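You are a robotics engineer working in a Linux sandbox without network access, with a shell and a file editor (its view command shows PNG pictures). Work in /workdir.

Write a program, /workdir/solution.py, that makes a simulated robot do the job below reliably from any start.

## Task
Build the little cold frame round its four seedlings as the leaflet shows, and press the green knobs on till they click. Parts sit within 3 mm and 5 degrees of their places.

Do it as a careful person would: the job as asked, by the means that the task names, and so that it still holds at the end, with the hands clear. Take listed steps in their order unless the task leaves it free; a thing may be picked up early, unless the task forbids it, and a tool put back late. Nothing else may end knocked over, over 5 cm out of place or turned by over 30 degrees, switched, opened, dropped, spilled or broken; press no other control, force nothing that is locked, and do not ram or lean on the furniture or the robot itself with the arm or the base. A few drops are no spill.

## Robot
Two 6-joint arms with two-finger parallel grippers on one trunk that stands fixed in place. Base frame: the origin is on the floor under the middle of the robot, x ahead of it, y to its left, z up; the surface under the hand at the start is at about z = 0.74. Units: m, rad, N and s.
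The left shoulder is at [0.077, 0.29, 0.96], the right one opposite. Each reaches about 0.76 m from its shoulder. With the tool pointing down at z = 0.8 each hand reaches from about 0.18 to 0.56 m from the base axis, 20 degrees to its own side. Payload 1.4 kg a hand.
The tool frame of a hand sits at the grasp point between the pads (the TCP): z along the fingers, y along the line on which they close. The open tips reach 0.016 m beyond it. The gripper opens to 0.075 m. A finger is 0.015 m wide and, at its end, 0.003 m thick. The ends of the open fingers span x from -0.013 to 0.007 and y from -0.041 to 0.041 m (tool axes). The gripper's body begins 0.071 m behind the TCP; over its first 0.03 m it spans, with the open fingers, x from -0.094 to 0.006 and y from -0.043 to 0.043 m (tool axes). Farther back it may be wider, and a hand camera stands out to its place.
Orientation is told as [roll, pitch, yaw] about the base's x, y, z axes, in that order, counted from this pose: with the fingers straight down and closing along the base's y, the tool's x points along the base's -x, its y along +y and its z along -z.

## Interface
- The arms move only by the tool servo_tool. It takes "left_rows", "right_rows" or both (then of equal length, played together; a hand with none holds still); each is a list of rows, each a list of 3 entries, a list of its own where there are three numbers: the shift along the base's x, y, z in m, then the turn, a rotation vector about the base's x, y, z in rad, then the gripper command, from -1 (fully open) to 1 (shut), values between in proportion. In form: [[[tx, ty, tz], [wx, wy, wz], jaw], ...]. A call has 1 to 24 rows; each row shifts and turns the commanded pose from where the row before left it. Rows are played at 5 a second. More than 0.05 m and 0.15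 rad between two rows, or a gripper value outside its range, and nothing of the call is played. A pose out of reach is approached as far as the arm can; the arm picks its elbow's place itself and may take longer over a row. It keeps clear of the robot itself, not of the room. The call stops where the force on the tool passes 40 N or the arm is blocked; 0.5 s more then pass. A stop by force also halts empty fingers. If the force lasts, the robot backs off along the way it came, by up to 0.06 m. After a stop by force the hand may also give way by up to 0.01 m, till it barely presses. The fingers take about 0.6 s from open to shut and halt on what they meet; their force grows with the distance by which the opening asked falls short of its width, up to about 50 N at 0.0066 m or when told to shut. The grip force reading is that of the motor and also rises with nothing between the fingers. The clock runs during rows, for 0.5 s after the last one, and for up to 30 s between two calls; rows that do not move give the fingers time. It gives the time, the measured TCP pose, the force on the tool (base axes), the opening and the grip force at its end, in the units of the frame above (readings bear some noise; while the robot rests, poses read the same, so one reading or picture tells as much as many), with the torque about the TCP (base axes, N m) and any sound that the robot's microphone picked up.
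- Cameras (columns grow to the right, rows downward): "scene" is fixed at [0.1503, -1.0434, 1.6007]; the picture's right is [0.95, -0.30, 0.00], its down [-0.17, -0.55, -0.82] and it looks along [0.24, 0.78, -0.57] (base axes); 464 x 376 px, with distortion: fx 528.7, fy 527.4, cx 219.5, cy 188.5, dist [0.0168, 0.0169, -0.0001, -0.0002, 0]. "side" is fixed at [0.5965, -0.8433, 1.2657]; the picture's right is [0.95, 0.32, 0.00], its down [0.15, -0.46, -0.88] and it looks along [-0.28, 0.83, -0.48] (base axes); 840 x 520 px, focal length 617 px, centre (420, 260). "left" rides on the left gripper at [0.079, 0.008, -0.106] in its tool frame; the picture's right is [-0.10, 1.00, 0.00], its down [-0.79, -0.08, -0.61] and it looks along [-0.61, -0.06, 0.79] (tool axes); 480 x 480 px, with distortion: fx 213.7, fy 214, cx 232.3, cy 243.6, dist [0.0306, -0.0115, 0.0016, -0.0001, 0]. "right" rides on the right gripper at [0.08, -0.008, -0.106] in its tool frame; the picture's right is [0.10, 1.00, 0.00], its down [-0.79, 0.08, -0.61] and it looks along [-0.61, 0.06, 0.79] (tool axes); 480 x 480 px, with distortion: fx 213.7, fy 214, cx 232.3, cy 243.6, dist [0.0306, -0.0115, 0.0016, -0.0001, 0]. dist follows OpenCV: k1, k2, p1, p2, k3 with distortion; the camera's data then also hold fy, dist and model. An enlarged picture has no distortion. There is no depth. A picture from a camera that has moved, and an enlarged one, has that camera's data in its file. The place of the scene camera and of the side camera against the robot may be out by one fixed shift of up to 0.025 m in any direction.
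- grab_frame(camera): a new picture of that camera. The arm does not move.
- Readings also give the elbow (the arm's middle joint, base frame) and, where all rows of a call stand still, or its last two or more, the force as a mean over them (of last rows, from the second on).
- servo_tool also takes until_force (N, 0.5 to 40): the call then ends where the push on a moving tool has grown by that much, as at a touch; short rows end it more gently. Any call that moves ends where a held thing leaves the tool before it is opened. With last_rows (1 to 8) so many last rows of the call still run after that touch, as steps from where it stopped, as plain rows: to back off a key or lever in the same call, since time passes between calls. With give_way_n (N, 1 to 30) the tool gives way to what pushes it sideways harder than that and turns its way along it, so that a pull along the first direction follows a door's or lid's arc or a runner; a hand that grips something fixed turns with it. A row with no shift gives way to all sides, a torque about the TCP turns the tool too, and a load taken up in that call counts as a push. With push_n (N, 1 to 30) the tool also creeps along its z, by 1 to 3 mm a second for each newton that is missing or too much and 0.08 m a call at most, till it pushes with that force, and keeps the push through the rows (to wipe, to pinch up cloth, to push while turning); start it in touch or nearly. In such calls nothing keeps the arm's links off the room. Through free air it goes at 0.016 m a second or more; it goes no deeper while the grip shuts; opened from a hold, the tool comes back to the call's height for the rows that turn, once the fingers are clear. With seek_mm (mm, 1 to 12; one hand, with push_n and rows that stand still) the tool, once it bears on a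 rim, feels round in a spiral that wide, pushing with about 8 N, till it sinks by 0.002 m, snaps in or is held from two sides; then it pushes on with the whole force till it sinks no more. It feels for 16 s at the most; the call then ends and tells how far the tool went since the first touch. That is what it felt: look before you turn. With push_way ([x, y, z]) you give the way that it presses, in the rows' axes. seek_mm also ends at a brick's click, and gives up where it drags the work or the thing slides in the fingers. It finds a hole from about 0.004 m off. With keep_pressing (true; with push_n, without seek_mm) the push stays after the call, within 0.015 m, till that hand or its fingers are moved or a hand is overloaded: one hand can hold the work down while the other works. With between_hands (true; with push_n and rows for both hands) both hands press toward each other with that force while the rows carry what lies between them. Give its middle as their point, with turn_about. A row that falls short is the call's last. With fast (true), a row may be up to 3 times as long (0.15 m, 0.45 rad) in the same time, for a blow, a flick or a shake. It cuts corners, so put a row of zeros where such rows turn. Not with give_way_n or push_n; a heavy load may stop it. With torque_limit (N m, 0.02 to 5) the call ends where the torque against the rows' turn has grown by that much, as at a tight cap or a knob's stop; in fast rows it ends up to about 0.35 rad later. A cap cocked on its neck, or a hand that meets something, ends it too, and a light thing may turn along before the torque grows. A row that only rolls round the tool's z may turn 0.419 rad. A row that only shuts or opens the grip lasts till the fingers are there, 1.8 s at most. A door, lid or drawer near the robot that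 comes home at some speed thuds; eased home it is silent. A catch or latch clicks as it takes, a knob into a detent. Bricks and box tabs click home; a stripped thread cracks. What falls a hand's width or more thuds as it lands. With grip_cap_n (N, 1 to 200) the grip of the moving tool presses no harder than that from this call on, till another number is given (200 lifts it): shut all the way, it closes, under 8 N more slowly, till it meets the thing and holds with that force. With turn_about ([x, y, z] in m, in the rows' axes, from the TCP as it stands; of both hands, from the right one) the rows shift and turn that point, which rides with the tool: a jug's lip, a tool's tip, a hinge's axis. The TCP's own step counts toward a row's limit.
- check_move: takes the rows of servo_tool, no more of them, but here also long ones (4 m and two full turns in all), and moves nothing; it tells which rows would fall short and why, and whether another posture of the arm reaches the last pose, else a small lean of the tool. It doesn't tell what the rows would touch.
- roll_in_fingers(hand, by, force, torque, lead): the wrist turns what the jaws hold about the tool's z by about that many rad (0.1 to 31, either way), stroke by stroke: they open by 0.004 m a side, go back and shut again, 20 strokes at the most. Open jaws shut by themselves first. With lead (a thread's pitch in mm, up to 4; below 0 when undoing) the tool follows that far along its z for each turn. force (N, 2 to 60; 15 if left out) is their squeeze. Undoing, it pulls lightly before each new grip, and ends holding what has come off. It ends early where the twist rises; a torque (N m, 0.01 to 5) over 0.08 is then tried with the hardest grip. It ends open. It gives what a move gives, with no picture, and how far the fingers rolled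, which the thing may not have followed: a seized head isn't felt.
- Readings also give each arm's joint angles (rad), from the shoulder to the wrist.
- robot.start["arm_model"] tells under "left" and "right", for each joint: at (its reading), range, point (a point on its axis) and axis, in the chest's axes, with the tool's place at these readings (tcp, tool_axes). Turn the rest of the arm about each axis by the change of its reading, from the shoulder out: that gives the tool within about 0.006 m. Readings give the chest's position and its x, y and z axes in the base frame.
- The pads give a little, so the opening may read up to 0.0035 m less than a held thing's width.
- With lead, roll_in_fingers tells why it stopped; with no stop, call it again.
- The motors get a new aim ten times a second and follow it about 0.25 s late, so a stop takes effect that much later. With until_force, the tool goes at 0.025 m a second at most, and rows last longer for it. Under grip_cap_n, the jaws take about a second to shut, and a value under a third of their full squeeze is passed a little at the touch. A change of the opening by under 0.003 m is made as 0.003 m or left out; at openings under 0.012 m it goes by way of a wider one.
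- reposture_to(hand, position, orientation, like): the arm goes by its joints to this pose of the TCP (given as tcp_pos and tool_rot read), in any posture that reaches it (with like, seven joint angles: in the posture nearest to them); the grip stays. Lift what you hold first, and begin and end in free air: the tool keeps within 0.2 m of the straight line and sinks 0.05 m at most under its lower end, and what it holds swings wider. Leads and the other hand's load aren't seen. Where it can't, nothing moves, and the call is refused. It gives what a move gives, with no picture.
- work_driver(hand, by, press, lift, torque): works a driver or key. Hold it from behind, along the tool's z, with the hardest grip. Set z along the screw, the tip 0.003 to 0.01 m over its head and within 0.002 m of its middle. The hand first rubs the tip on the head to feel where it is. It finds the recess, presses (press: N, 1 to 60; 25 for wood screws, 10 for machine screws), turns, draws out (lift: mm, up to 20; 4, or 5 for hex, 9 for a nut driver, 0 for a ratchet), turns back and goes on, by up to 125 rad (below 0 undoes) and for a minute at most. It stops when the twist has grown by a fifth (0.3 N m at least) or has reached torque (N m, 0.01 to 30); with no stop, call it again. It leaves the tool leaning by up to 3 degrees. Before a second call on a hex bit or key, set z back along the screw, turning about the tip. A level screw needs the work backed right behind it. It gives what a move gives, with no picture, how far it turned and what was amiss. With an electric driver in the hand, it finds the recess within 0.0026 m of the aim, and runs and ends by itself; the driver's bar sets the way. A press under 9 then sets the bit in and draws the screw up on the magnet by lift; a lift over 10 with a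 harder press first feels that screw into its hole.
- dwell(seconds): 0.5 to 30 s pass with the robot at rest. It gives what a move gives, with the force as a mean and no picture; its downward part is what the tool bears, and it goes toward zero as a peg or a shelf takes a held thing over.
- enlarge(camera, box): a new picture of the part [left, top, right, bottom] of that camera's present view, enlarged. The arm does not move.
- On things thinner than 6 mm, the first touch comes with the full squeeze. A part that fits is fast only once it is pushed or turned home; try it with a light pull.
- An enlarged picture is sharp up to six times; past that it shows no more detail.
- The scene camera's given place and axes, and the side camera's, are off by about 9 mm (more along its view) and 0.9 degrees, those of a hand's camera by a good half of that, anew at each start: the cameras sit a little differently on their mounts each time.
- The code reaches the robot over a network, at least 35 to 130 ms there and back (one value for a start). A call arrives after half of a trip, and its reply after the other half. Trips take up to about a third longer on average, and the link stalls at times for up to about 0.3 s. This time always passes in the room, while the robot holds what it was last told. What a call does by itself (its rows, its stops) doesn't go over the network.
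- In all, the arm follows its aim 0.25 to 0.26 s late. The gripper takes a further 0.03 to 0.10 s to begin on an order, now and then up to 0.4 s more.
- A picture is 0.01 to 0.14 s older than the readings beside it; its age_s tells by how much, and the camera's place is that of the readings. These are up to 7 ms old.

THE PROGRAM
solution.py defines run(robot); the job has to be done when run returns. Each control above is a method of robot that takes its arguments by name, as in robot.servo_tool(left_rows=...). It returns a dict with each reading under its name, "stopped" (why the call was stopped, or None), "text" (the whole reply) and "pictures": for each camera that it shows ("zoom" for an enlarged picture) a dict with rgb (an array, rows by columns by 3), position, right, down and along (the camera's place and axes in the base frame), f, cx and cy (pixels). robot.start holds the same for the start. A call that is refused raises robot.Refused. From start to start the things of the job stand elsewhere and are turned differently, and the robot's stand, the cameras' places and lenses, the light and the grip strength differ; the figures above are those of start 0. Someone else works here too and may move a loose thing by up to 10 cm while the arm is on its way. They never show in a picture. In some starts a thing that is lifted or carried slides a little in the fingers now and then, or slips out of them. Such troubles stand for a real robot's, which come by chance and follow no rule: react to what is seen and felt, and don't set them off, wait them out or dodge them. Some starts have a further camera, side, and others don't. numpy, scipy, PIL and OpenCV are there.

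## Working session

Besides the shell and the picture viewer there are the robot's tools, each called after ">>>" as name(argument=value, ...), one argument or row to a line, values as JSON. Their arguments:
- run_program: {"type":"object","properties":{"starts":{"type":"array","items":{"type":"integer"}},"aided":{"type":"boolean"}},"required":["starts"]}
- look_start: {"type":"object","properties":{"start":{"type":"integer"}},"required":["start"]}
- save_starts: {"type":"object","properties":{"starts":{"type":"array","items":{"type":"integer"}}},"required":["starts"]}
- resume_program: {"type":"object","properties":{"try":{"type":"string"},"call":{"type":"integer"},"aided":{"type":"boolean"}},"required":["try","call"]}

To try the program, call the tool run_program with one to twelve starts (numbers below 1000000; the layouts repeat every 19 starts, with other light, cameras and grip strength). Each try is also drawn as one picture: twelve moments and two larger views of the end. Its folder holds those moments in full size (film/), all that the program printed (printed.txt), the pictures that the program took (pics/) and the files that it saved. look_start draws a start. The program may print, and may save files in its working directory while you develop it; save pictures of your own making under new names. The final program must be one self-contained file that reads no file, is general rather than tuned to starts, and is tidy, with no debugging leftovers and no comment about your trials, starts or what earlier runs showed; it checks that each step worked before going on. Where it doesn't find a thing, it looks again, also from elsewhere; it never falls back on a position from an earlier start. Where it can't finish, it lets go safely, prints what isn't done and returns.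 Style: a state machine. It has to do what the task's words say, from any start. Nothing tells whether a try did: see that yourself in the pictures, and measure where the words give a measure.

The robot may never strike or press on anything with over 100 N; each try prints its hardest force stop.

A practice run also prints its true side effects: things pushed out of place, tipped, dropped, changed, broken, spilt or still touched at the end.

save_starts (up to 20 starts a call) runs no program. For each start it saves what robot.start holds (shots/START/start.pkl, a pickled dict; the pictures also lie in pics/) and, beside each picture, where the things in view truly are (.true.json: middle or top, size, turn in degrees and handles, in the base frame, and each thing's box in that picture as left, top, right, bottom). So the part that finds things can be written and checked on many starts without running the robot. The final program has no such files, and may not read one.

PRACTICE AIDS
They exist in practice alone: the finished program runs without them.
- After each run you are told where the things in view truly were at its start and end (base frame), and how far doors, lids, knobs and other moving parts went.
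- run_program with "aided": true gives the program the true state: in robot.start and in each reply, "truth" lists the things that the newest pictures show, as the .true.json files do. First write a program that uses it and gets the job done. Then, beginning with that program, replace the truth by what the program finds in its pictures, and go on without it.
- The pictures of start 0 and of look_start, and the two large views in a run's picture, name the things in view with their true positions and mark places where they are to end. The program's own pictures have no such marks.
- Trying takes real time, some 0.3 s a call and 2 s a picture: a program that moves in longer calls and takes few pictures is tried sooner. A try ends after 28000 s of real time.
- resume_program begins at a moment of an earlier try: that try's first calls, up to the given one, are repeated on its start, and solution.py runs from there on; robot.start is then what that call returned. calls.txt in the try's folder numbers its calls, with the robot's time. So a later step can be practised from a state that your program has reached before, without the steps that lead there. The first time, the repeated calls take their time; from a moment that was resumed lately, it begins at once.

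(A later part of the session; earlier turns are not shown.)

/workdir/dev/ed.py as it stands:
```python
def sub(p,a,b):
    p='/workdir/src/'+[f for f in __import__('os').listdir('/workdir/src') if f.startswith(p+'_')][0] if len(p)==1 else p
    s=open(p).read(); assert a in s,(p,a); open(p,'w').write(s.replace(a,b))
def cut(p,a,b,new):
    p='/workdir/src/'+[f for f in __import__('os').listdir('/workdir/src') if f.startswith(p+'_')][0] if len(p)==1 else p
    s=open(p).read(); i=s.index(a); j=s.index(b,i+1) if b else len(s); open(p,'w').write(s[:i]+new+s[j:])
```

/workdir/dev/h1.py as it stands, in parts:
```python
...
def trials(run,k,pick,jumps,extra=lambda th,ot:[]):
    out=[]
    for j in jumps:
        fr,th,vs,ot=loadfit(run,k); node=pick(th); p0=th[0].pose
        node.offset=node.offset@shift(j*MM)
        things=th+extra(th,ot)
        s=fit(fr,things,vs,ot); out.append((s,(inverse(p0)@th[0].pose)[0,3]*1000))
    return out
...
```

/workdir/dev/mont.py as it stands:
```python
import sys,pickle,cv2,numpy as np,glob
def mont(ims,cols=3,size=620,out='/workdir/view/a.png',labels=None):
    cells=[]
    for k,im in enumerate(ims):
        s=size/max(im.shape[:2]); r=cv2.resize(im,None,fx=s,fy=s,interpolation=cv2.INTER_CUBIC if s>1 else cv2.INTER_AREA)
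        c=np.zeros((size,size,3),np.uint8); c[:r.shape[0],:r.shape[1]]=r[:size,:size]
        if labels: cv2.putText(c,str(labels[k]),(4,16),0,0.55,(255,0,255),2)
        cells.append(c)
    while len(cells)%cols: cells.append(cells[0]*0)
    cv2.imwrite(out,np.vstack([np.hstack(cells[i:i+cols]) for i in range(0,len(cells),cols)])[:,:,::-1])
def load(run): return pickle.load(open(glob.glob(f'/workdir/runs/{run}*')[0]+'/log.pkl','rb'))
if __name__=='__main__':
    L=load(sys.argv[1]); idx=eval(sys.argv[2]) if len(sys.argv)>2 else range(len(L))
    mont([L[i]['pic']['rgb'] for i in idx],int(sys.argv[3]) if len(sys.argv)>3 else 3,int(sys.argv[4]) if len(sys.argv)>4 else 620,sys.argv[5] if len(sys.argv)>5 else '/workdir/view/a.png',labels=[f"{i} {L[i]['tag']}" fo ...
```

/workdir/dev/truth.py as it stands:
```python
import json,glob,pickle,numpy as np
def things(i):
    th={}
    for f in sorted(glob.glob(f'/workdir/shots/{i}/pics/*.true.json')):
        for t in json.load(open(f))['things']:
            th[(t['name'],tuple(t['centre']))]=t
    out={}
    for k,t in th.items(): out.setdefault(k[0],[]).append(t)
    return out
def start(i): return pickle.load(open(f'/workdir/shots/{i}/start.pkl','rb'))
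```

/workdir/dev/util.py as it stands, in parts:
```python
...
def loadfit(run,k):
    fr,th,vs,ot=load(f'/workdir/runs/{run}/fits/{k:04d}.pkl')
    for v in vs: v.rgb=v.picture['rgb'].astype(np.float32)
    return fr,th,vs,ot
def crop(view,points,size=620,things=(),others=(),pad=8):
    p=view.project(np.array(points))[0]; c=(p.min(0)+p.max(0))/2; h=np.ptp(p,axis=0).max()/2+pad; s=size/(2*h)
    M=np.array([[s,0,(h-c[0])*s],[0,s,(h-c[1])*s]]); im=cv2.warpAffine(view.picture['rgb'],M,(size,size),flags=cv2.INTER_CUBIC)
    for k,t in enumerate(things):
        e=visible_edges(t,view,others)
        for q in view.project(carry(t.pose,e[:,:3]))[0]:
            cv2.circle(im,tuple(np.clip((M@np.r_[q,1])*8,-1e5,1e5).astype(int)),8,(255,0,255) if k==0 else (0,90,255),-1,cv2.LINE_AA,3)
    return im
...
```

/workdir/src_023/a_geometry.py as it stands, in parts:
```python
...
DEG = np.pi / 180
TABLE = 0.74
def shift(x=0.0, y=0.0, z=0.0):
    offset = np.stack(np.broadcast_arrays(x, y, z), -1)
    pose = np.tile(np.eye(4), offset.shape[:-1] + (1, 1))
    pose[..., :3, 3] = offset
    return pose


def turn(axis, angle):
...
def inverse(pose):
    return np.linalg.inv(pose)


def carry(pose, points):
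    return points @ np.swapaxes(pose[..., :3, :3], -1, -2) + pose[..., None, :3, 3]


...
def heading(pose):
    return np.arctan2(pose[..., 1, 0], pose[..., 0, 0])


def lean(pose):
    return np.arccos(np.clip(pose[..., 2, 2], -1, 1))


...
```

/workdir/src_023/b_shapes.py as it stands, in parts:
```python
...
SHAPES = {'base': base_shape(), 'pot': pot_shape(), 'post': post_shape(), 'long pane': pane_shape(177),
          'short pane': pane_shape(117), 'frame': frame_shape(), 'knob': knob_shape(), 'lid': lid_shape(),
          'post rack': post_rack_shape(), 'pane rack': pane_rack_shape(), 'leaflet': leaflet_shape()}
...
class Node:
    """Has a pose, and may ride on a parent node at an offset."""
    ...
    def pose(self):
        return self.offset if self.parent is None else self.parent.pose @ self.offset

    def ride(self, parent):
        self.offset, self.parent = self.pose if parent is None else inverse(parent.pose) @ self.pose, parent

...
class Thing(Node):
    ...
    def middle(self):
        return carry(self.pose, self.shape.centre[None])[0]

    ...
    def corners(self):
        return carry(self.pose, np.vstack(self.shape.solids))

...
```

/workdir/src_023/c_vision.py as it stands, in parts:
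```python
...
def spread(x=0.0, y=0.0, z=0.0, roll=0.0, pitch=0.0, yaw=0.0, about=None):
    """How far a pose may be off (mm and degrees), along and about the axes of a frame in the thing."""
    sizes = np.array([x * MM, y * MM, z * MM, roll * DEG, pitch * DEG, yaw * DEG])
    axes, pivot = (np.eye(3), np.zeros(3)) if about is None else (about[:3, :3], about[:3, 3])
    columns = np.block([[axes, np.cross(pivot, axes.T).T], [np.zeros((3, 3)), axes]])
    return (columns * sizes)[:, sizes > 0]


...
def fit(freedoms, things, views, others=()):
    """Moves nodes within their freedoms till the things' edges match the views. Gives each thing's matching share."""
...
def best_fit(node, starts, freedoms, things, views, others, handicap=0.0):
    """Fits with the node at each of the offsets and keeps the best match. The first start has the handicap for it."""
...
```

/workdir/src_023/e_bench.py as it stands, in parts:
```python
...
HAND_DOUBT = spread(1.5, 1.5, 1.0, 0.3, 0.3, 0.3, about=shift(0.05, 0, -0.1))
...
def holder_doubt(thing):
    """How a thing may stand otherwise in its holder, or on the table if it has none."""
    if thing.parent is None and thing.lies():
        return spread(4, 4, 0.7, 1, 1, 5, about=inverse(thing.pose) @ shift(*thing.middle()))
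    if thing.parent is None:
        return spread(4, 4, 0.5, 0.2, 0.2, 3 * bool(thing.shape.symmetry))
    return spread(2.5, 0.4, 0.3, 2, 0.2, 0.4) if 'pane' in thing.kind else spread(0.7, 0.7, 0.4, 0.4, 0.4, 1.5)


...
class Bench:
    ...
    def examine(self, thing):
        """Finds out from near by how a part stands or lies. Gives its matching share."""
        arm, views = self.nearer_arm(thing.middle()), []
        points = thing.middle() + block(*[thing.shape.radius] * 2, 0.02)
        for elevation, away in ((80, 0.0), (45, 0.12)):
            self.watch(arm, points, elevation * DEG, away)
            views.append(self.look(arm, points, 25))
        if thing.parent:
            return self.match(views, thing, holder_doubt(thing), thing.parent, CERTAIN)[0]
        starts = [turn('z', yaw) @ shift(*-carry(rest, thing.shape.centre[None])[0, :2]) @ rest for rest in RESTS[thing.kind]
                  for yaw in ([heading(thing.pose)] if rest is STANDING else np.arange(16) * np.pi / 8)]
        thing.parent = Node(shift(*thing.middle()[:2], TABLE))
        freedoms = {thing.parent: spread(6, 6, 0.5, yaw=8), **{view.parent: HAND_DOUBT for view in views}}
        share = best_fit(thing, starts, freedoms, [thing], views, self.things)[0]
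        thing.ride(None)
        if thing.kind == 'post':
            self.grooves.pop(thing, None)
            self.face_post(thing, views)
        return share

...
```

```bash
cd /workdir; cat dev/util.py; sed -n 1,400p src/b_shapes.py
```

```text
import sys,time,glob,pickle; sys.path.insert(0,'/workdir/src')
import importlib,os
_last=sorted(glob.glob('/workdir/src/[a-z]_*.py'))[-1]
globals().update({k:v for k,v in vars(importlib.import_module(os.path.basename(_last)[:-3])).items() if not k.startswith('__')})
from mont import mont
import truth
exec(open('/workdir/dev/suffix.py').read())
def log(run):
    f=open(glob.glob(f'/workdir/runs/{run}')[0]+'/log.pkl','rb'); L=[]
    while True:
        try: L.append(pickle.load(f))
        except EOFError: return L
def data(run): return pickle.load(open(glob.glob(f'/workdir/runs/{run}')[0]+'/data.pkl','rb'))
def loadfit(run,k):
    fr,th,vs,ot=load(f'/workdir/runs/{run}/fits/{k:04d}.pkl')
    for v in vs: v.rgb=v.picture['rgb'].astype(np.float32)
    return fr,th,vs,ot
def crop(view,points,size=620,things=(),others=(),pad=8):
    p=view.project(np.array(points))[0]; c=(p.min(0)+p.max(0))/2; h=np.ptp(p,axis=0).max()/2+pad; s=size/(2*h)
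    M=np.array([[s,0,(h-c[0])*s],[0,s,(h-c[1])*s]]); im=cv2.warpAffine(view.picture['rgb'],M,(size,size),flags=cv2.INTER_CUBIC)
    for k,t in enumerate(things):
        e=visible_edges(t,view,others)
        for q in view.project(carry(t.pose,e[:,:3]))[0]:
            cv2.circle(im,tuple(np.clip((M@np.r_[q,1])*8,-1e5,1e5).astype(int)),8,(255,0,255) if k==0 else (0,90,255),-1,cv2.LINE_AA,3)
    return im
def rectify(view,pose,xr,zr,y=0,res=8):
    X,Z=np.meshgrid(np.arange(xr[0],xr[1],1/res),np.arange(zr[1],zr[0],-1/res))
    p=view.project(carry(pose,np.stack([X,0*X+y,Z],-1).reshape(-1,3)*MM))[0].reshape(X.shape+(2,)).astype(np.float32)
    im=cv2.remap(view.picture['rgb'],p,None,cv2.INTER_CUBIC)
    for x in range(int(xr[0])//10*10,int(xr[1]),10): cv2.line(im,(int((x-xr[0])*res),0),(int((x-xr[0])*res),14),(255,0,0)); cv2.putText(im,str(x),(int((x-xr[0])*res),26),0,.4,(255,0,0))
    for z in range(int(zr[0])//10*10,int(zr[1]),10): cv2.line(im,(0,int((zr[1]-z)*res)),(14,int((zr[1]-z)*res)),(255,0,0)); cv2.putText(im,str(z),(14,int((zr[1]-z)*res)),0,.4,(255,0,0))
    return im
from a_geometry import *

# ----------------------------------------------------------------------------
# Shapes. They are written down in millimetres.
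# ----------------------------------------------------------------------------

ANY, PINE, PALE, GREEN, BLACK = (0, 0, 0), (1, 1, 0), (0, 0, 1), (-1, 0, 0), (-1, -1, -1)


def block(x, y, z):
    """Corners of a box; each argument is a half size or a range."""
    return grid(*[(-a, a) if np.isscalar(a) else a for a in (x, y, z)])


def ring(radius, z, x=0.0, y=0.0, count=12):
    angle = np.arange(count) * 2 * np.pi / count
    return np.stack([x + radius * np.cos(angle), y + radius * np.sin(angle), z + 0 * angle], 1)


def drum(*profile, x=0.0, count=12):
    return np.vstack([ring(radius, z, x, count=count) for z, radius in profile])


def oblong(half_x, half_y, z, x=0.0, y=0.0):
    return np.array([(x + a * half_x, y + b * half_y, z) for a, b in ((-1, -1), (1, -1), (1, 1), (-1, 1))])


def line(start, end, tint=ANY, spacing=4.0):
    """Edge samples: place, direction, and the colour that grows toward the left of the edge."""
    start, end = np.array(start, float), np.array(end, float)
    length = norm(end - start)
    count = max(1, round(length / spacing))
    along = 0.5 + ((np.arange(count) + 0.5) / count - 0.5) * max(0.0, 1 - 1 / length)
    places = (start + along[:, None] * (end - start)) * MM
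    return np.hstack([places, np.tile(np.r_[unit(end - start), tint], (count, 1))])


def outline(corners, tint=ANY, spacing=4.0):
    return np.vstack([line(a, b, tint, spacing) for a, b in zip(corners, np.roll(corners, -1, 0))])


def circle(radius, z, x=0.0, y=0.0, tint=ANY, count=24):
    along = np.cross((0, 0, 1), ring(1, 0, count=count))
    return np.hstack([ring(radius, z, x, y, count) * MM, along, np.tile(tint, (count, 1))])


def uprights(corners, height, spacing=4.0):
    return np.vstack([line(corner, corner + np.array([0, 0, height]), ANY, spacing) for corner in corners])


def skin(corners, spacing):
    """Points spread over the surface of a convex solid."""
    points = []
    for triangle in corners[ConvexHull(corners).simplices]:
        count = int(norm(triangle - np.roll(triangle, 1, 0)).max() / spacing * 1.5) + 1
        shares = grid(range(count + 1), range(count + 1))
        shares = shares[shares.sum(1) <= count] / count
        points.append(triangle[0] + shares @ (triangle[1:] - triangle[0]))
    points = np.vstack([corners] + points)
    kept = np.unique(np.round(points / spacing), axis=0, return_index=True)[1]
    return points[np.union1d(kept, np.arange(len(corners)))]


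class Shape:
    """Convex solids for collisions and shadows, edges for fitting, colour marks for searching.

    cones: (z0, r0, z1, r1) and heads: (profile, tint), both round the z axis, give edges that depend on the eye.
    marks: (colour map, weight, points); symmetry: the turn that leaves the look unchanged, 0 for any.
    """

    def __init__(self, solids, edges=(), cones=(), heads=(), marks=(), symmetry=np.pi, spacing=10.0):
        self.solids = [np.array(corners, float) * MM for corners in solids]
        faces = [np.unique(ConvexHull(corners).equations.round(6), axis=0) for corners in self.solids]
        self.planes = np.stack([np.resize(f, (max(map(len, faces)), 4)) for f in faces])
        self.skin = np.vstack([skin(corners, spacing * MM) for corners in self.solids])
        self.centre = (self.skin.min(0) + self.skin.max(0)) / 2
        self.radius = norm(self.skin - self.centre).max()
        self.edges = np.vstack([np.zeros((0, 9)), *edges])
        self.cones = np.array(cones) * MM
        self.heads = [(drum(*profile, count=36), tint) for profile, tint in heads]
        self.marks = [(name, weight, np.array(points, float) * MM) for name, weight, points in marks]
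        self.symmetry, self.opaque = symmetry, self

    def edges_from(self, eye):
        edges = [self.edges]
        for z0, r0, z1, r1 in self.cones:
            share, side = grid(np.linspace(0.1, 0.9, max(3, int((z1 - z0) / 0.0025))), (-1, 1)).T
            z, radius, slope = z0 + share * (z1 - z0), r0 + share * (r1 - r0), (r0 - r1) / (z1 - z0)
            cosine = (radius + slope * (z - eye[2])) / (norm(eye[:2]) + 1e-6)
            angle = np.arctan2(eye[1], eye[0]) + side * np.arccos(cosine.clip(-1, 1))
            places = np.stack([radius * np.cos(angle), radius * np.sin(angle), z], 1)
            along = unit(np.cross(np.stack([np.cos(angle), np.sin(angle), slope + 0 * z], 1), places - eye))
            edges.append(np.hstack([places, along, 0 * along])[abs(cosine) < 0.95])
        for points, tint in self.heads:
            rays = points * MM - eye
            forward = unit(rays.mean(0))
            across = unit(np.cross(forward, (0.01, 0.02, 1)))
            rim = points[ConvexHull(rays @ np.c_[np.cross(forward, across), across] / (rays @ forward)[:, None]).vertices]
            edges.append(outline(rim, tint, 1.8))
        return np.vstack(edges)

    def distance(self, points):
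        """Distance of points in the shape's frame from it; too small off the corners, below 0 inside."""
        return (self.planes[..., :3] @ points.T + self.planes[..., 3:]).max(1).min(0)

    def hides(self, points, eye, margin):
        """Which points the shape, grown by the margin, hides from the eye."""
        normals, offsets = self.planes[..., :3], self.planes[..., 3] - margin
        height = np.einsum('nk,spk->nsp', points, normals) + offsets
        rate = normals @ eye + offsets - height
        crossing = -height / np.where(rate == 0, 1e-12, rate)
        enter = np.where(rate < 0, crossing, 0).max(-1).clip(0, None)
        leave = np.where(rate >= 0, crossing, 1).min(-1).clip(None, 1)
        return (enter < leave).any(-1)


CORNERS = [(95, 65), (-95, 65), (-95, -65), (95, -65)]
WELLS = [(42, 30), (-42, 30), (-42, -30), (42, -30)]
POST_HOLES = [-84, -28, 28, 84]
PANE_SLOTS = [-60, -20, 20, 60]
BOARD, POST_HEIGHT, PEG_TOP, TENON, FRAME_HEIGHT, PANE_HEIGHT = 22.0, 92.0, 119.0, 15.0, 16.0, 91.0
WELL_DEPTH, SLOT_FLOOR, SLOT_TOP, LEDGE = 10.0, 6.0, 24.0, 10.3


def border(half_x, half_y, z):
    return outline(oblong(half_x, half_y, z), spacing=25)[:, :3] / MM


def base_shape():
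    """The origin is in the middle of the top face."""
    edges = [outline(oblong(115, 85, 0), PINE)]
    edges += [outline(oblong(7.3, 7.3, 0, x, y)[::-1], PINE, 2.5) for x, y in CORNERS]
    edges += [circle(19.4, 0, x, y) for x, y in WELLS]
    marks = [('pine', 1, border(105, 75, 0)), ('pine', -1, border(130, 100, 0))]
    return Shape([block(115, 85, (-BOARD, 0))], edges, marks=marks, spacing=15)


def pot_shape():
    edges = [circle(23, 46, count=36), circle(20.9, 46, count=36), circle(17, 0, count=36)]
    marks = [('leaf', 1, ring(4, 62, count=4)), ('dark', 0.5, ring(12, 41, count=6)), ('dark', 0.3, ring(8, 14, count=4))]
    solids = [drum((0, 17), (46, 23)), drum((52, 3), (62, 17), (72, 10))]
    return Shape(solids, edges, cones=[(0, 17, 46, 23)], marks=marks, symmetry=0, spacing=8)


def post_shape():
    """The origin is at the shoulder; the grooves face +x and +y."""
    section = np.array([(-11, -11), (11, -11), (11, -2.65), (6, -2.65), (6, 2.65), (11, 2.65), (11, 11),
                        (2.65, 11), (2.65, 6), (-2.65, 6), (-2.65, 11), (-11, 11)])
    foot = np.c_[section, np.zeros(12)]
    edges = [outline(foot + (0, 0, POST_HEIGHT), ANY, 2), uprights(foot[[0, 1, 2, 5, 6, 7, 10, 11]], POST_HEIGHT, 6)]
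    edges += [line(foot[k], foot[(k + 1) % 12], ANY, 2) for k in (0, 1, 5, 6, 10, 11)]
    edges += [outline(oblong(7, 7, 2 - TENON), ANY, 2), uprights(oblong(7, 7, 2 - TENON), TENON - 2, 2)]
    solids = [block(11, 11, (0, POST_HEIGHT)), block(7, 7, (2 - TENON, 0)),
              drum((POST_HEIGHT, 4), (PEG_TOP - 2, 4), (PEG_TOP, 2))]
    marks = [('pale', 1, grid([-6], [0], range(8, 92, 15))), ('pale', -0.6, grid([0], (-28, 28), range(8, 92, 25))),
             ('pale', -0.3, grid([0], [0], (-18, 112)))]
    return Shape(solids, edges, [(POST_HEIGHT, 4, PEG_TOP - 2, 4)], marks=marks, symmetry=2 * np.pi, spacing=7)


def pane_shape(length):
    """The origin is in the middle of the lower edge, which runs along x. Only the two strips and the ribs are opaque."""
    strips, ribs = [(3, 9), (83, 89)], np.linspace(-1, 1, round(length / 10)) * (length / 2 - 3)
    edges = [uprights(oblong(0.35, 1.7, 10, x), 72, 18) for x in ribs]
    for low, high in strips:
        for z in (low, high):
            corners = oblong(length / 2, 2.1, z)
            edges += [line(corners[k], corners[(k + 1) % 4], ANY, 1.2 if k % 2 else 6) for k in range(4)]
        edges.append(uprights(oblong(length / 2, 2.1, low), high - low, 2))
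    shape = Shape([block(length / 2, 2.1, (0, PANE_HEIGHT))], edges, spacing=8)
    shape.opaque = Shape([block(length / 2, 2.1, strip) for strip in strips]
                         + [block((x - 0.35, x + 0.35), 1.7, (9, 83)) for x in ribs])
    return shape


def frame_shape():
    edges = [outline(oblong(110, 80, FRAME_HEIGHT), PALE), outline(oblong(110, 80, 0), ANY, 6), uprights(oblong(110, 80, 0), FRAME_HEIGHT, 2)]
    edges += [circle(4.6, FRAME_HEIGHT, x, y, BLACK, 12) for x, y in CORNERS]
    edges += [outline(oblong(36.5, 52, FRAME_HEIGHT, x)) for x in (-44.5, 44.5)]
    rails = [(110, (-80, -52)), (110, (52, 80)), ((-110, -81), 52), ((81, 110), 52), (8, 52)]
    solids = [block(x, y, (0, FRAME_HEIGHT)) for x, y in rails]
    solids += [block(x, y, (0, 10.3)) for x, y in [(81, (-52, -47)), (81, (47, 52)), ((-81, -76), 47), ((76, 81), 47), (13, 47)]]
    marks = [('pale', 1, np.vstack([border(100, 70, 16), grid([0], (-30, 0, 30), [16])])),
             ('pale', -0.5, border(126, 96, 8)), ('pale', -0.5, grid((-45, 45), (-20, 0, 20), [5]))]
    return Shape(solids, edges, marks=marks, spacing=12)


def knob_shape():
    head = [(9, 9), (12, 10.4), (16, 11), (20.3, 10), (24, 6.4), (25, 0.5)]
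    marks = [('knob', 1, np.vstack([ring(4, 16, count=4), [(0, 0, 8)]])), ('knob', -1, ring(24, 14, count=8))]
    return Shape([drum((0, 9), (9, 9)), drum(*head)], [circle(9, 0, count=36)], [(0, 9, 9, 9)], [(head, GREEN)], marks, symmetry=0, spacing=6)


def lid_shape():
    edges = [outline(oblong(35.5, 51, 4), PALE, 3), outline(oblong(29.2, 44.7, 4)[::-1], PALE, 3)]
    marks = [('pale', 1, border(31, 46.5, 4)), ('pale', -0.7, border(44, 60, 2)), ('pale', -0.3, [(0, 0, 26)])]
    solids = [block(35.5, 51, (0, 4)), drum((4, 5), (20, 5)), drum((20, 8), (25, 10), (31, 6))]
    return Shape(solids, edges, marks=marks)


def post_rack_shape():
    """The posts stand in a row along y."""
    edges = [outline(oblong(28, 110, BOARD)), outline(oblong(28, 110, 0), BLACK)]
    marks = [('pale', 1, grid([0], POST_HOLES, (45, 75, 105))), ('dark', 0.7, border(21, 103, BOARD)),
             ('pale', -0.3, grid([0], (-120, -56, 0, 56, 120), [105]))]
    return Shape([block(28, 110, (0, BOARD))], edges, marks=marks, spacing=15)


def pane_rack_shape():
    """The slots run along x; the long panes stand toward +y."""
    edges = [outline(oblong(55, 75, SLOT_TOP)), outline(oblong(55, 75, 0), BLACK), uprights(oblong(55, 75, 0), SLOT_TOP)]
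    edges += [line((-55, y + side, SLOT_TOP), (55, y + side, SLOT_TOP), ANY, 8) for y in PANE_SLOTS for side in (-2.65, 2.65)]
    panes = np.vstack([grid(np.linspace(-1, 1, 4) * (80 if y > 0 else 50), [y], (30, 90)) for y in PANE_SLOTS])
    marks = [('pale', 1, panes), ('pale', -0.7, np.vstack([border(105, 85, 90), grid((-80, 80), [-55], (30, 90))])),
             ('dark', 0.3, border(50, 70, 12))]
    return Shape([block(55, 75, (0, SLOT_TOP))], edges, marks=marks, symmetry=2 * np.pi, spacing=15)


def leaflet_shape():
    """The origin is in the middle of the lower edge; the sheet leans back toward +x."""
    def on_sheet(points):
        return carry(turn('y', -60 * DEG), np.array(points, float))

    sheet = on_sheet(oblong(148, 208, 0, x=148))
    marks = [('pale', 1, on_sheet(grid((20, 60, 130), (-195, -100, 0, 100, 195), [0]))),
             ('pale', -0.5, grid((-25, -10), (-180, -90, 0, 90, 180), [0])),
             ('pale', -0.3, on_sheet(grid((10, 30), (-235, 235), [0])))]
    return Shape([np.vstack([sheet, oblong(90, 208, 0, x=90)])], [outline(sheet, ANY, 10)], marks=marks,
                 symmetry=2 * np.pi, spacing=60)


SHAPES = {'base': base_shape(), 'pot': pot_shape(), 'post': post_shape(), 'long pane': pane_shape(177),
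          'short pane': pane_shape(117), 'frame': frame_shape(), 'knob': knob_shape(), 'lid': lid_shape(),
          'post rack': post_rack_shape(), 'pane rack': pane_rack_shape(), 'leaflet': leaflet_shape()}


# The ways in which a kind of part can rest on the table.
STANDING, LYING = np.eye(4), 45 * DEG
RESTS = {'pot': [STANDING, shift(z=16.9 * MM) @ turn('y', 82.6 * DEG)], 'knob': [STANDING, shift(z=9 * MM) @ turn('y', 83 * DEG)],
         'post': [shift(z=11 * MM) @ turn('y', 90 * DEG)], 'frame': [STANDING], 'lid': [STANDING]}


class Node:
    """Has a pose, and may ride on a parent node at an offset."""

    def __init__(self, offset, parent=None):
        self.offset, self.parent = offset, parent

    @property
    def pose(self):
        return self.offset if self.parent is None else self.parent.pose @ self.offset

    def ride(self, parent):
        self.offset, self.parent = self.pose if parent is None else inverse(parent.pose) @ self.pose, parent

    def rides_on(self, node):
        return self is node or (self.parent is not None and self.parent.rides_on(node))


class Thing(Node):
    def __init__(self, kind, offset, parent=None, shape=None):
        super().__init__(offset, parent)
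        self.kind, self.shape = kind, shape or SHAPES[kind]

    def middle(self):
        return carry(self.pose, self.shape.centre[None])[0]

    def lies(self):
        return lean(self.pose) > LYING

    def corners(self):
        return carry(self.pose, np.vstack(self.shape.solids))

    def hides(self, points, eye):
        inward = inverse(self.pose)
        return self.shape.opaque.hides(carry(inward, points), carry(inward, eye[None])[0], 0.5 * MM)


def clearance(movers, things, table=True, enough=0.04):
    """For each of the movers' stacked poses the least distance from the table and the things, exact up to enough."""
    least, boxes = enough, [(thing, thing.corners().min(0) - enough, thing.corners().max(0) + enough) for thing in things]
    for mover in movers:
        poses = mover.pose.reshape(-1, 4, 4)
        points = poses[:, :3, :3] @ mover.shape.skin.T + poses[:, :3, 3:]
        lows, highs = points.min(2), points.max(2)
        least = np.minimum(least, lows[:, 2] - TABLE * table)
        for thing, low, high in boxes:
            close = np.flatnonzero(((highs > low) & (lows < high)).all(1))
            if len(close):
                rows, columns = np.nonzero(((points[close] > low[:, None]) & (points[close] < high[:, None])).all(1))
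                inside = carry(inverse(thing.pose), points[close[rows], :, columns])
                np.minimum.at(least, close[rows], thing.shape.distance(inside))
    return least
```

```bash
cd /workdir/dev; export OMP_NUM_THREADS=1 OPENBLAS_NUM_THREADS=1 PYTHONPATH=/workdir/dev; cat > k1.py <<'E'
from util import *
fr,th,vs,ot=loadfit('024_start24',17)
k=th[0]; print(k.parent.pose[:3,3]*1000)
res=[]
known={n:n.offset for n in fr}
for tilt in (70,83,95,110,125,140):
  for yaw in range(0,360,30):
    for n,o in known.items(): n.offset=o
    k.offset=turn('z',yaw*DEG)@shift(z=.011)@turn('y',tilt*DEG)@shift(z=-.014)
    f={**fr,k:spread(1,1,1,8,8,about=shift(z=.014))}
    for r in range(2): s=fit(f,[k],vs,ot)
    res.append((s[0],tilt,yaw,k.pose.copy(),[n.offset for n in f]))
res.sort(key=lambda r:-r[0])
for r in res[:8]: print(r[0],r[1],r[2],lean(r[3])/DEG,r[3][:3,3]*1000, r[3][:3,2])
for n,o in zip(f,res[0][4]): n.offset=o
print(k.corners()[:,2].min())
Image=np.hstack([crop(v,k.corners(),things=[k],pad=30) for v in vs])
cv2.imwrite('/workdir/view/a.png',Image[...,::-1])
E
python k1.py
```

```text
Traceback (most recent call last):
  File "/workdir/dev/k1.py", line 1, in <module>
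    from util import *
  File "/workdir/dev/util.py", line 4, in <module>
    globals().update({k:v for k,v in vars(importlib.import_module(os.path.basename(_last)[:-3])).items() if not k.startswith('__')})
                                          ~~~~~~~~~~~~~~~~~~~~~~~^^^^^^^^^^^^^^^^^^^^^^^^^^^^^^
  File "/workdir/src/g_job.py", line 1, in <module>
    from f_plan import *
  File "/workdir/src/f_plan.py", line 1, in <module>
    from e_bench import *
  File "/workdir/src/e_bench.py", line 1, in <module>
    from d_arm import *
  File "/workdir/src/d_arm.py", line 1, in <module>
    from c_vision import *
  File "/workdir/src/c_vision.py", line 1, in <module>
    from b_shapes import *
  File "/workdir/src/b_shapes.py", line 1, in <module>
    from a_geometry import *
  File "/workdir/src/a_geometry.py", line 4, in <module>
    import cv2
ModuleNotFoundError: No module named 'cv2'
```

View /workdir/view/a.png

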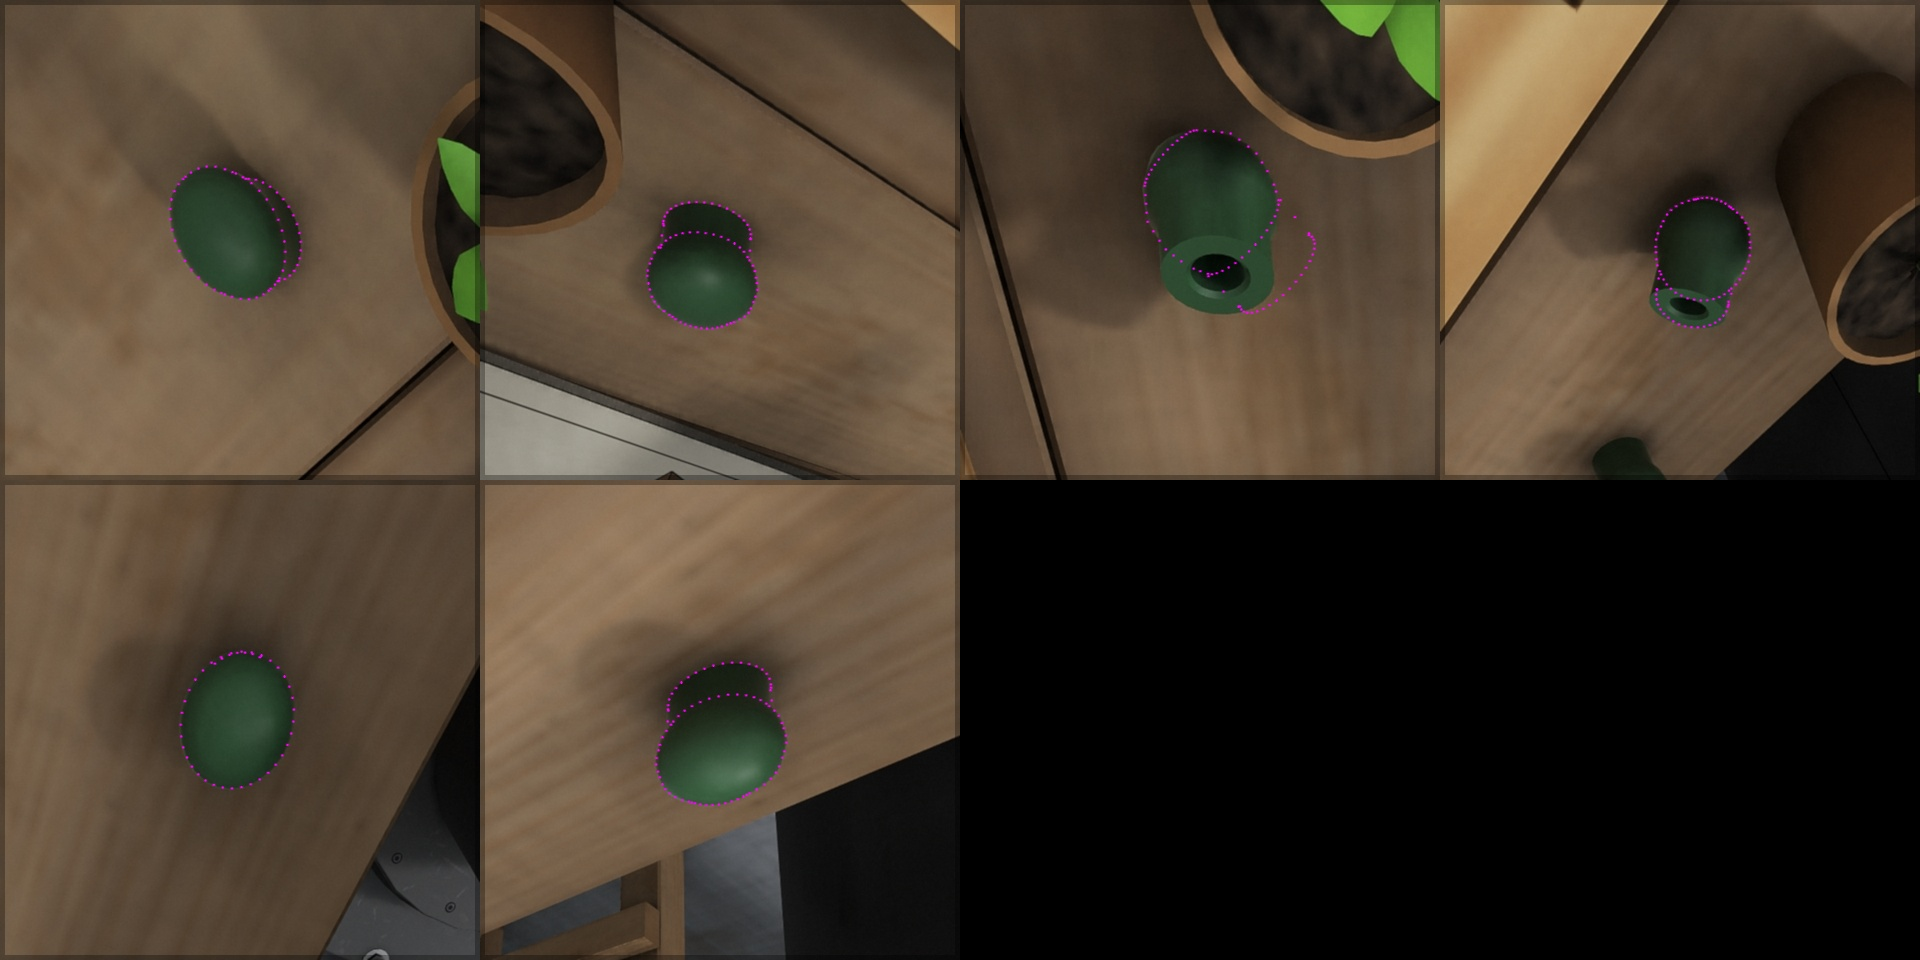

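```bash
cd /workdir/dev; echo 'export OMP_NUM_THREADS=1 OPENBLAS_NUM_THREADS=1 PYTHONPATH=$PYTHONPATH:/workdir/dev' > env.sh; . ./env.sh; python k1.py
```

```text
[286.7  -86.36 740.  ]
0.6991553388534134 140 240 141.79164008284692 [283.53 -79.87 760.2 ] [-0.14 -0.6  -0.79]
0.6925516558493424 140 300 141.76678123602068 [283.53 -79.99 760.28] [-0.14 -0.6  -0.79]
0.690734484159377 140 270 141.79161842766726 [283.63 -79.93 760.22] [-0.14 -0.6  -0.79]
0.6894177950171889 125 240 141.78058417963427 [283.54 -79.68 760.34] [-0.14 -0.6  -0.79]
0.3982191229364698 125 270 123.12169839701647 [280.72 -77.08 757.21] [ 0.16 -0.82 -0.55]
0.38309855641759294 95 300 93.47740359001166 [273.36 -76.87 751.8 ] [ 0.55 -0.84 -0.06]
0.3774759336390701 110 270 122.8247571790157 [280.34 -77.45 757.13] [ 0.17 -0.82 -0.54]
0.37577290910234323 125 300 123.03205241021321 [280.12 -77.52 757.02] [ 0.17 -0.82 -0.55]
0.7374133800965071
```

View /workdir/view/a.png

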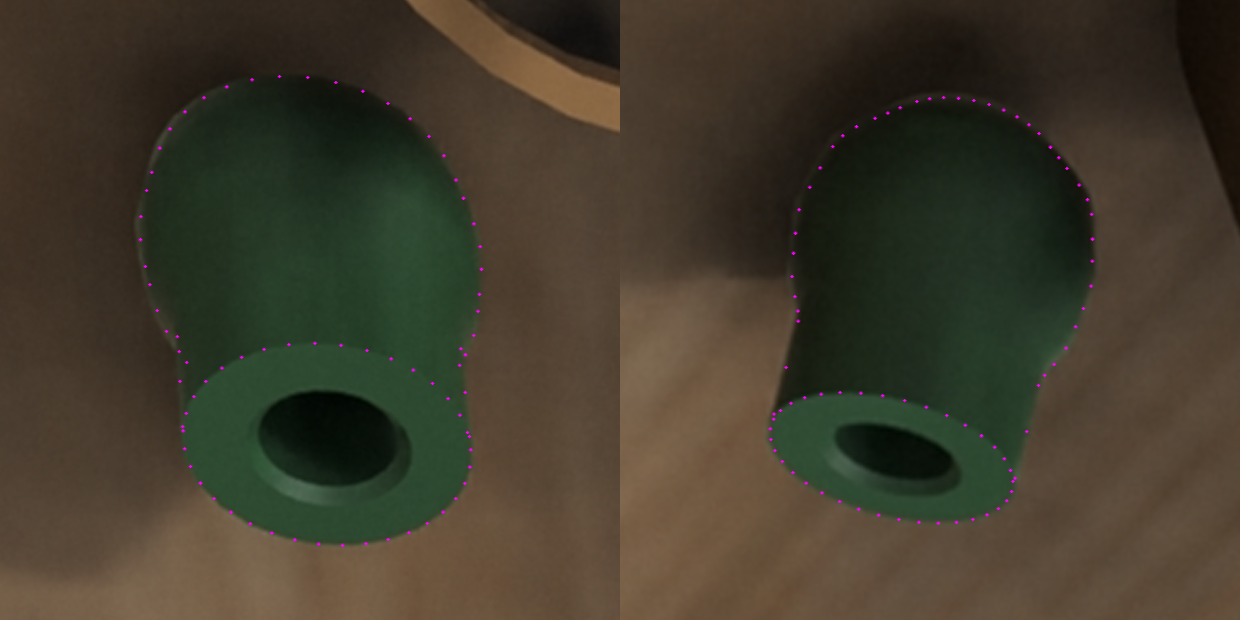

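```bash
cd /workdir/dev; . ./env.sh; cat ed.py; cat > e1.py <<'E'
from ed import *
cut('b','# The ways in which a kind of part can rest','class Node:','''def resting(kind, tilt):
    """The part leaning by so many degrees, with its middle over the origin and its lowest point at height 0."""
    pose, shape = turn('y', tilt * DEG), SHAPES[kind]
    return shift(*-carry(pose, shape.centre[None])[0, :2], -carry(pose, shape.skin)[:, 2].min()) @ pose


# The ways in which a kind of part can rest on the table. A knob stays on any side of its round head.
STANDING, LYING = np.eye(4), 45 * DEG
RESTS = {'pot': [STANDING, resting('pot', 82.6)], 'post': [resting('post', 90)], 'frame': [STANDING], 'lid': [STANDING],
         'knob': [STANDING] + [resting('knob', tilt) for tilt in (83, 110, 140, 170)]}


''')
sub('e',"""        return spread(4, 4, 0.7, 1, 1, 5, about=inverse(thing.pose) @ shift(*thing.middle()))
""","""        sway = 7 if thing.kind == 'knob' else 1
        return spread(4, 4, 0.7, sway, sway, 6, about=inverse(thing.pose) @ shift(*thing.middle()))
""")
sub('e',"""        starts = [turn('z', yaw) @ shift(*-carry(rest, thing.shape.centre[None])[0, :2]) @ rest for rest in RESTS[thing.kind]
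                  for yaw in ([heading(thing.pose)] if rest is STANDING else np.arange(16) * np.pi / 8)]
        thing.parent = Node(shift(*thing.middle()[:2], TABLE))
        freedoms = {thing.parent: spread(6, 6, 0.5, yaw=8), **{view.parent: HAND_DOUBT for view in views}}
        share = best_fit(thing, starts, freedoms, [thing], views, self.things)[0]
        thing.ride(None)
""","""        trials, others = [], [other for other in self.things if other is not thing]
        for rest in RESTS[thing.kind]:
            yaws = np.array([heading(thing.pose)]) if rest is STANDING else np.arange(16) * np.pi / 8
            for start in shift(*thing.middle()[:2], TABLE) @ turn('z', yaws) @ rest:
                guess = Thing(thing.kind, start)
                fit({guess: 1.5 * holder_doubt(guess)}, [guess], views, others)
                trials.append(guess.offset)
        freedoms = {view.parent: HAND_DOUBT for view in views}
        thing.offset = trials[0]
""")
E
grep -n "def sub" -A12 ed.py >/dev/null; echo
```

```text
def sub(p,a,b):
    p='/workdir/src/'+[f for f in __import__('os').listdir('/workdir/src') if f.startswith(p+'_')][0] if len(p)==1 else p
    s=open(p).read(); assert a in s,(p,a); open(p,'w').write(s.replace(a,b))
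def cut(p,a,b,new):
    p='/workdir/src/'+[f for f in __import__('os').listdir('/workdir/src') if f.startswith(p+'_')][0] if len(p)==1 else p
    s=open(p).read(); i=s.index(a); j=s.index(b,i+1) if b else len(s); open(p,'w').write(s[:i]+new+s[j:])
```

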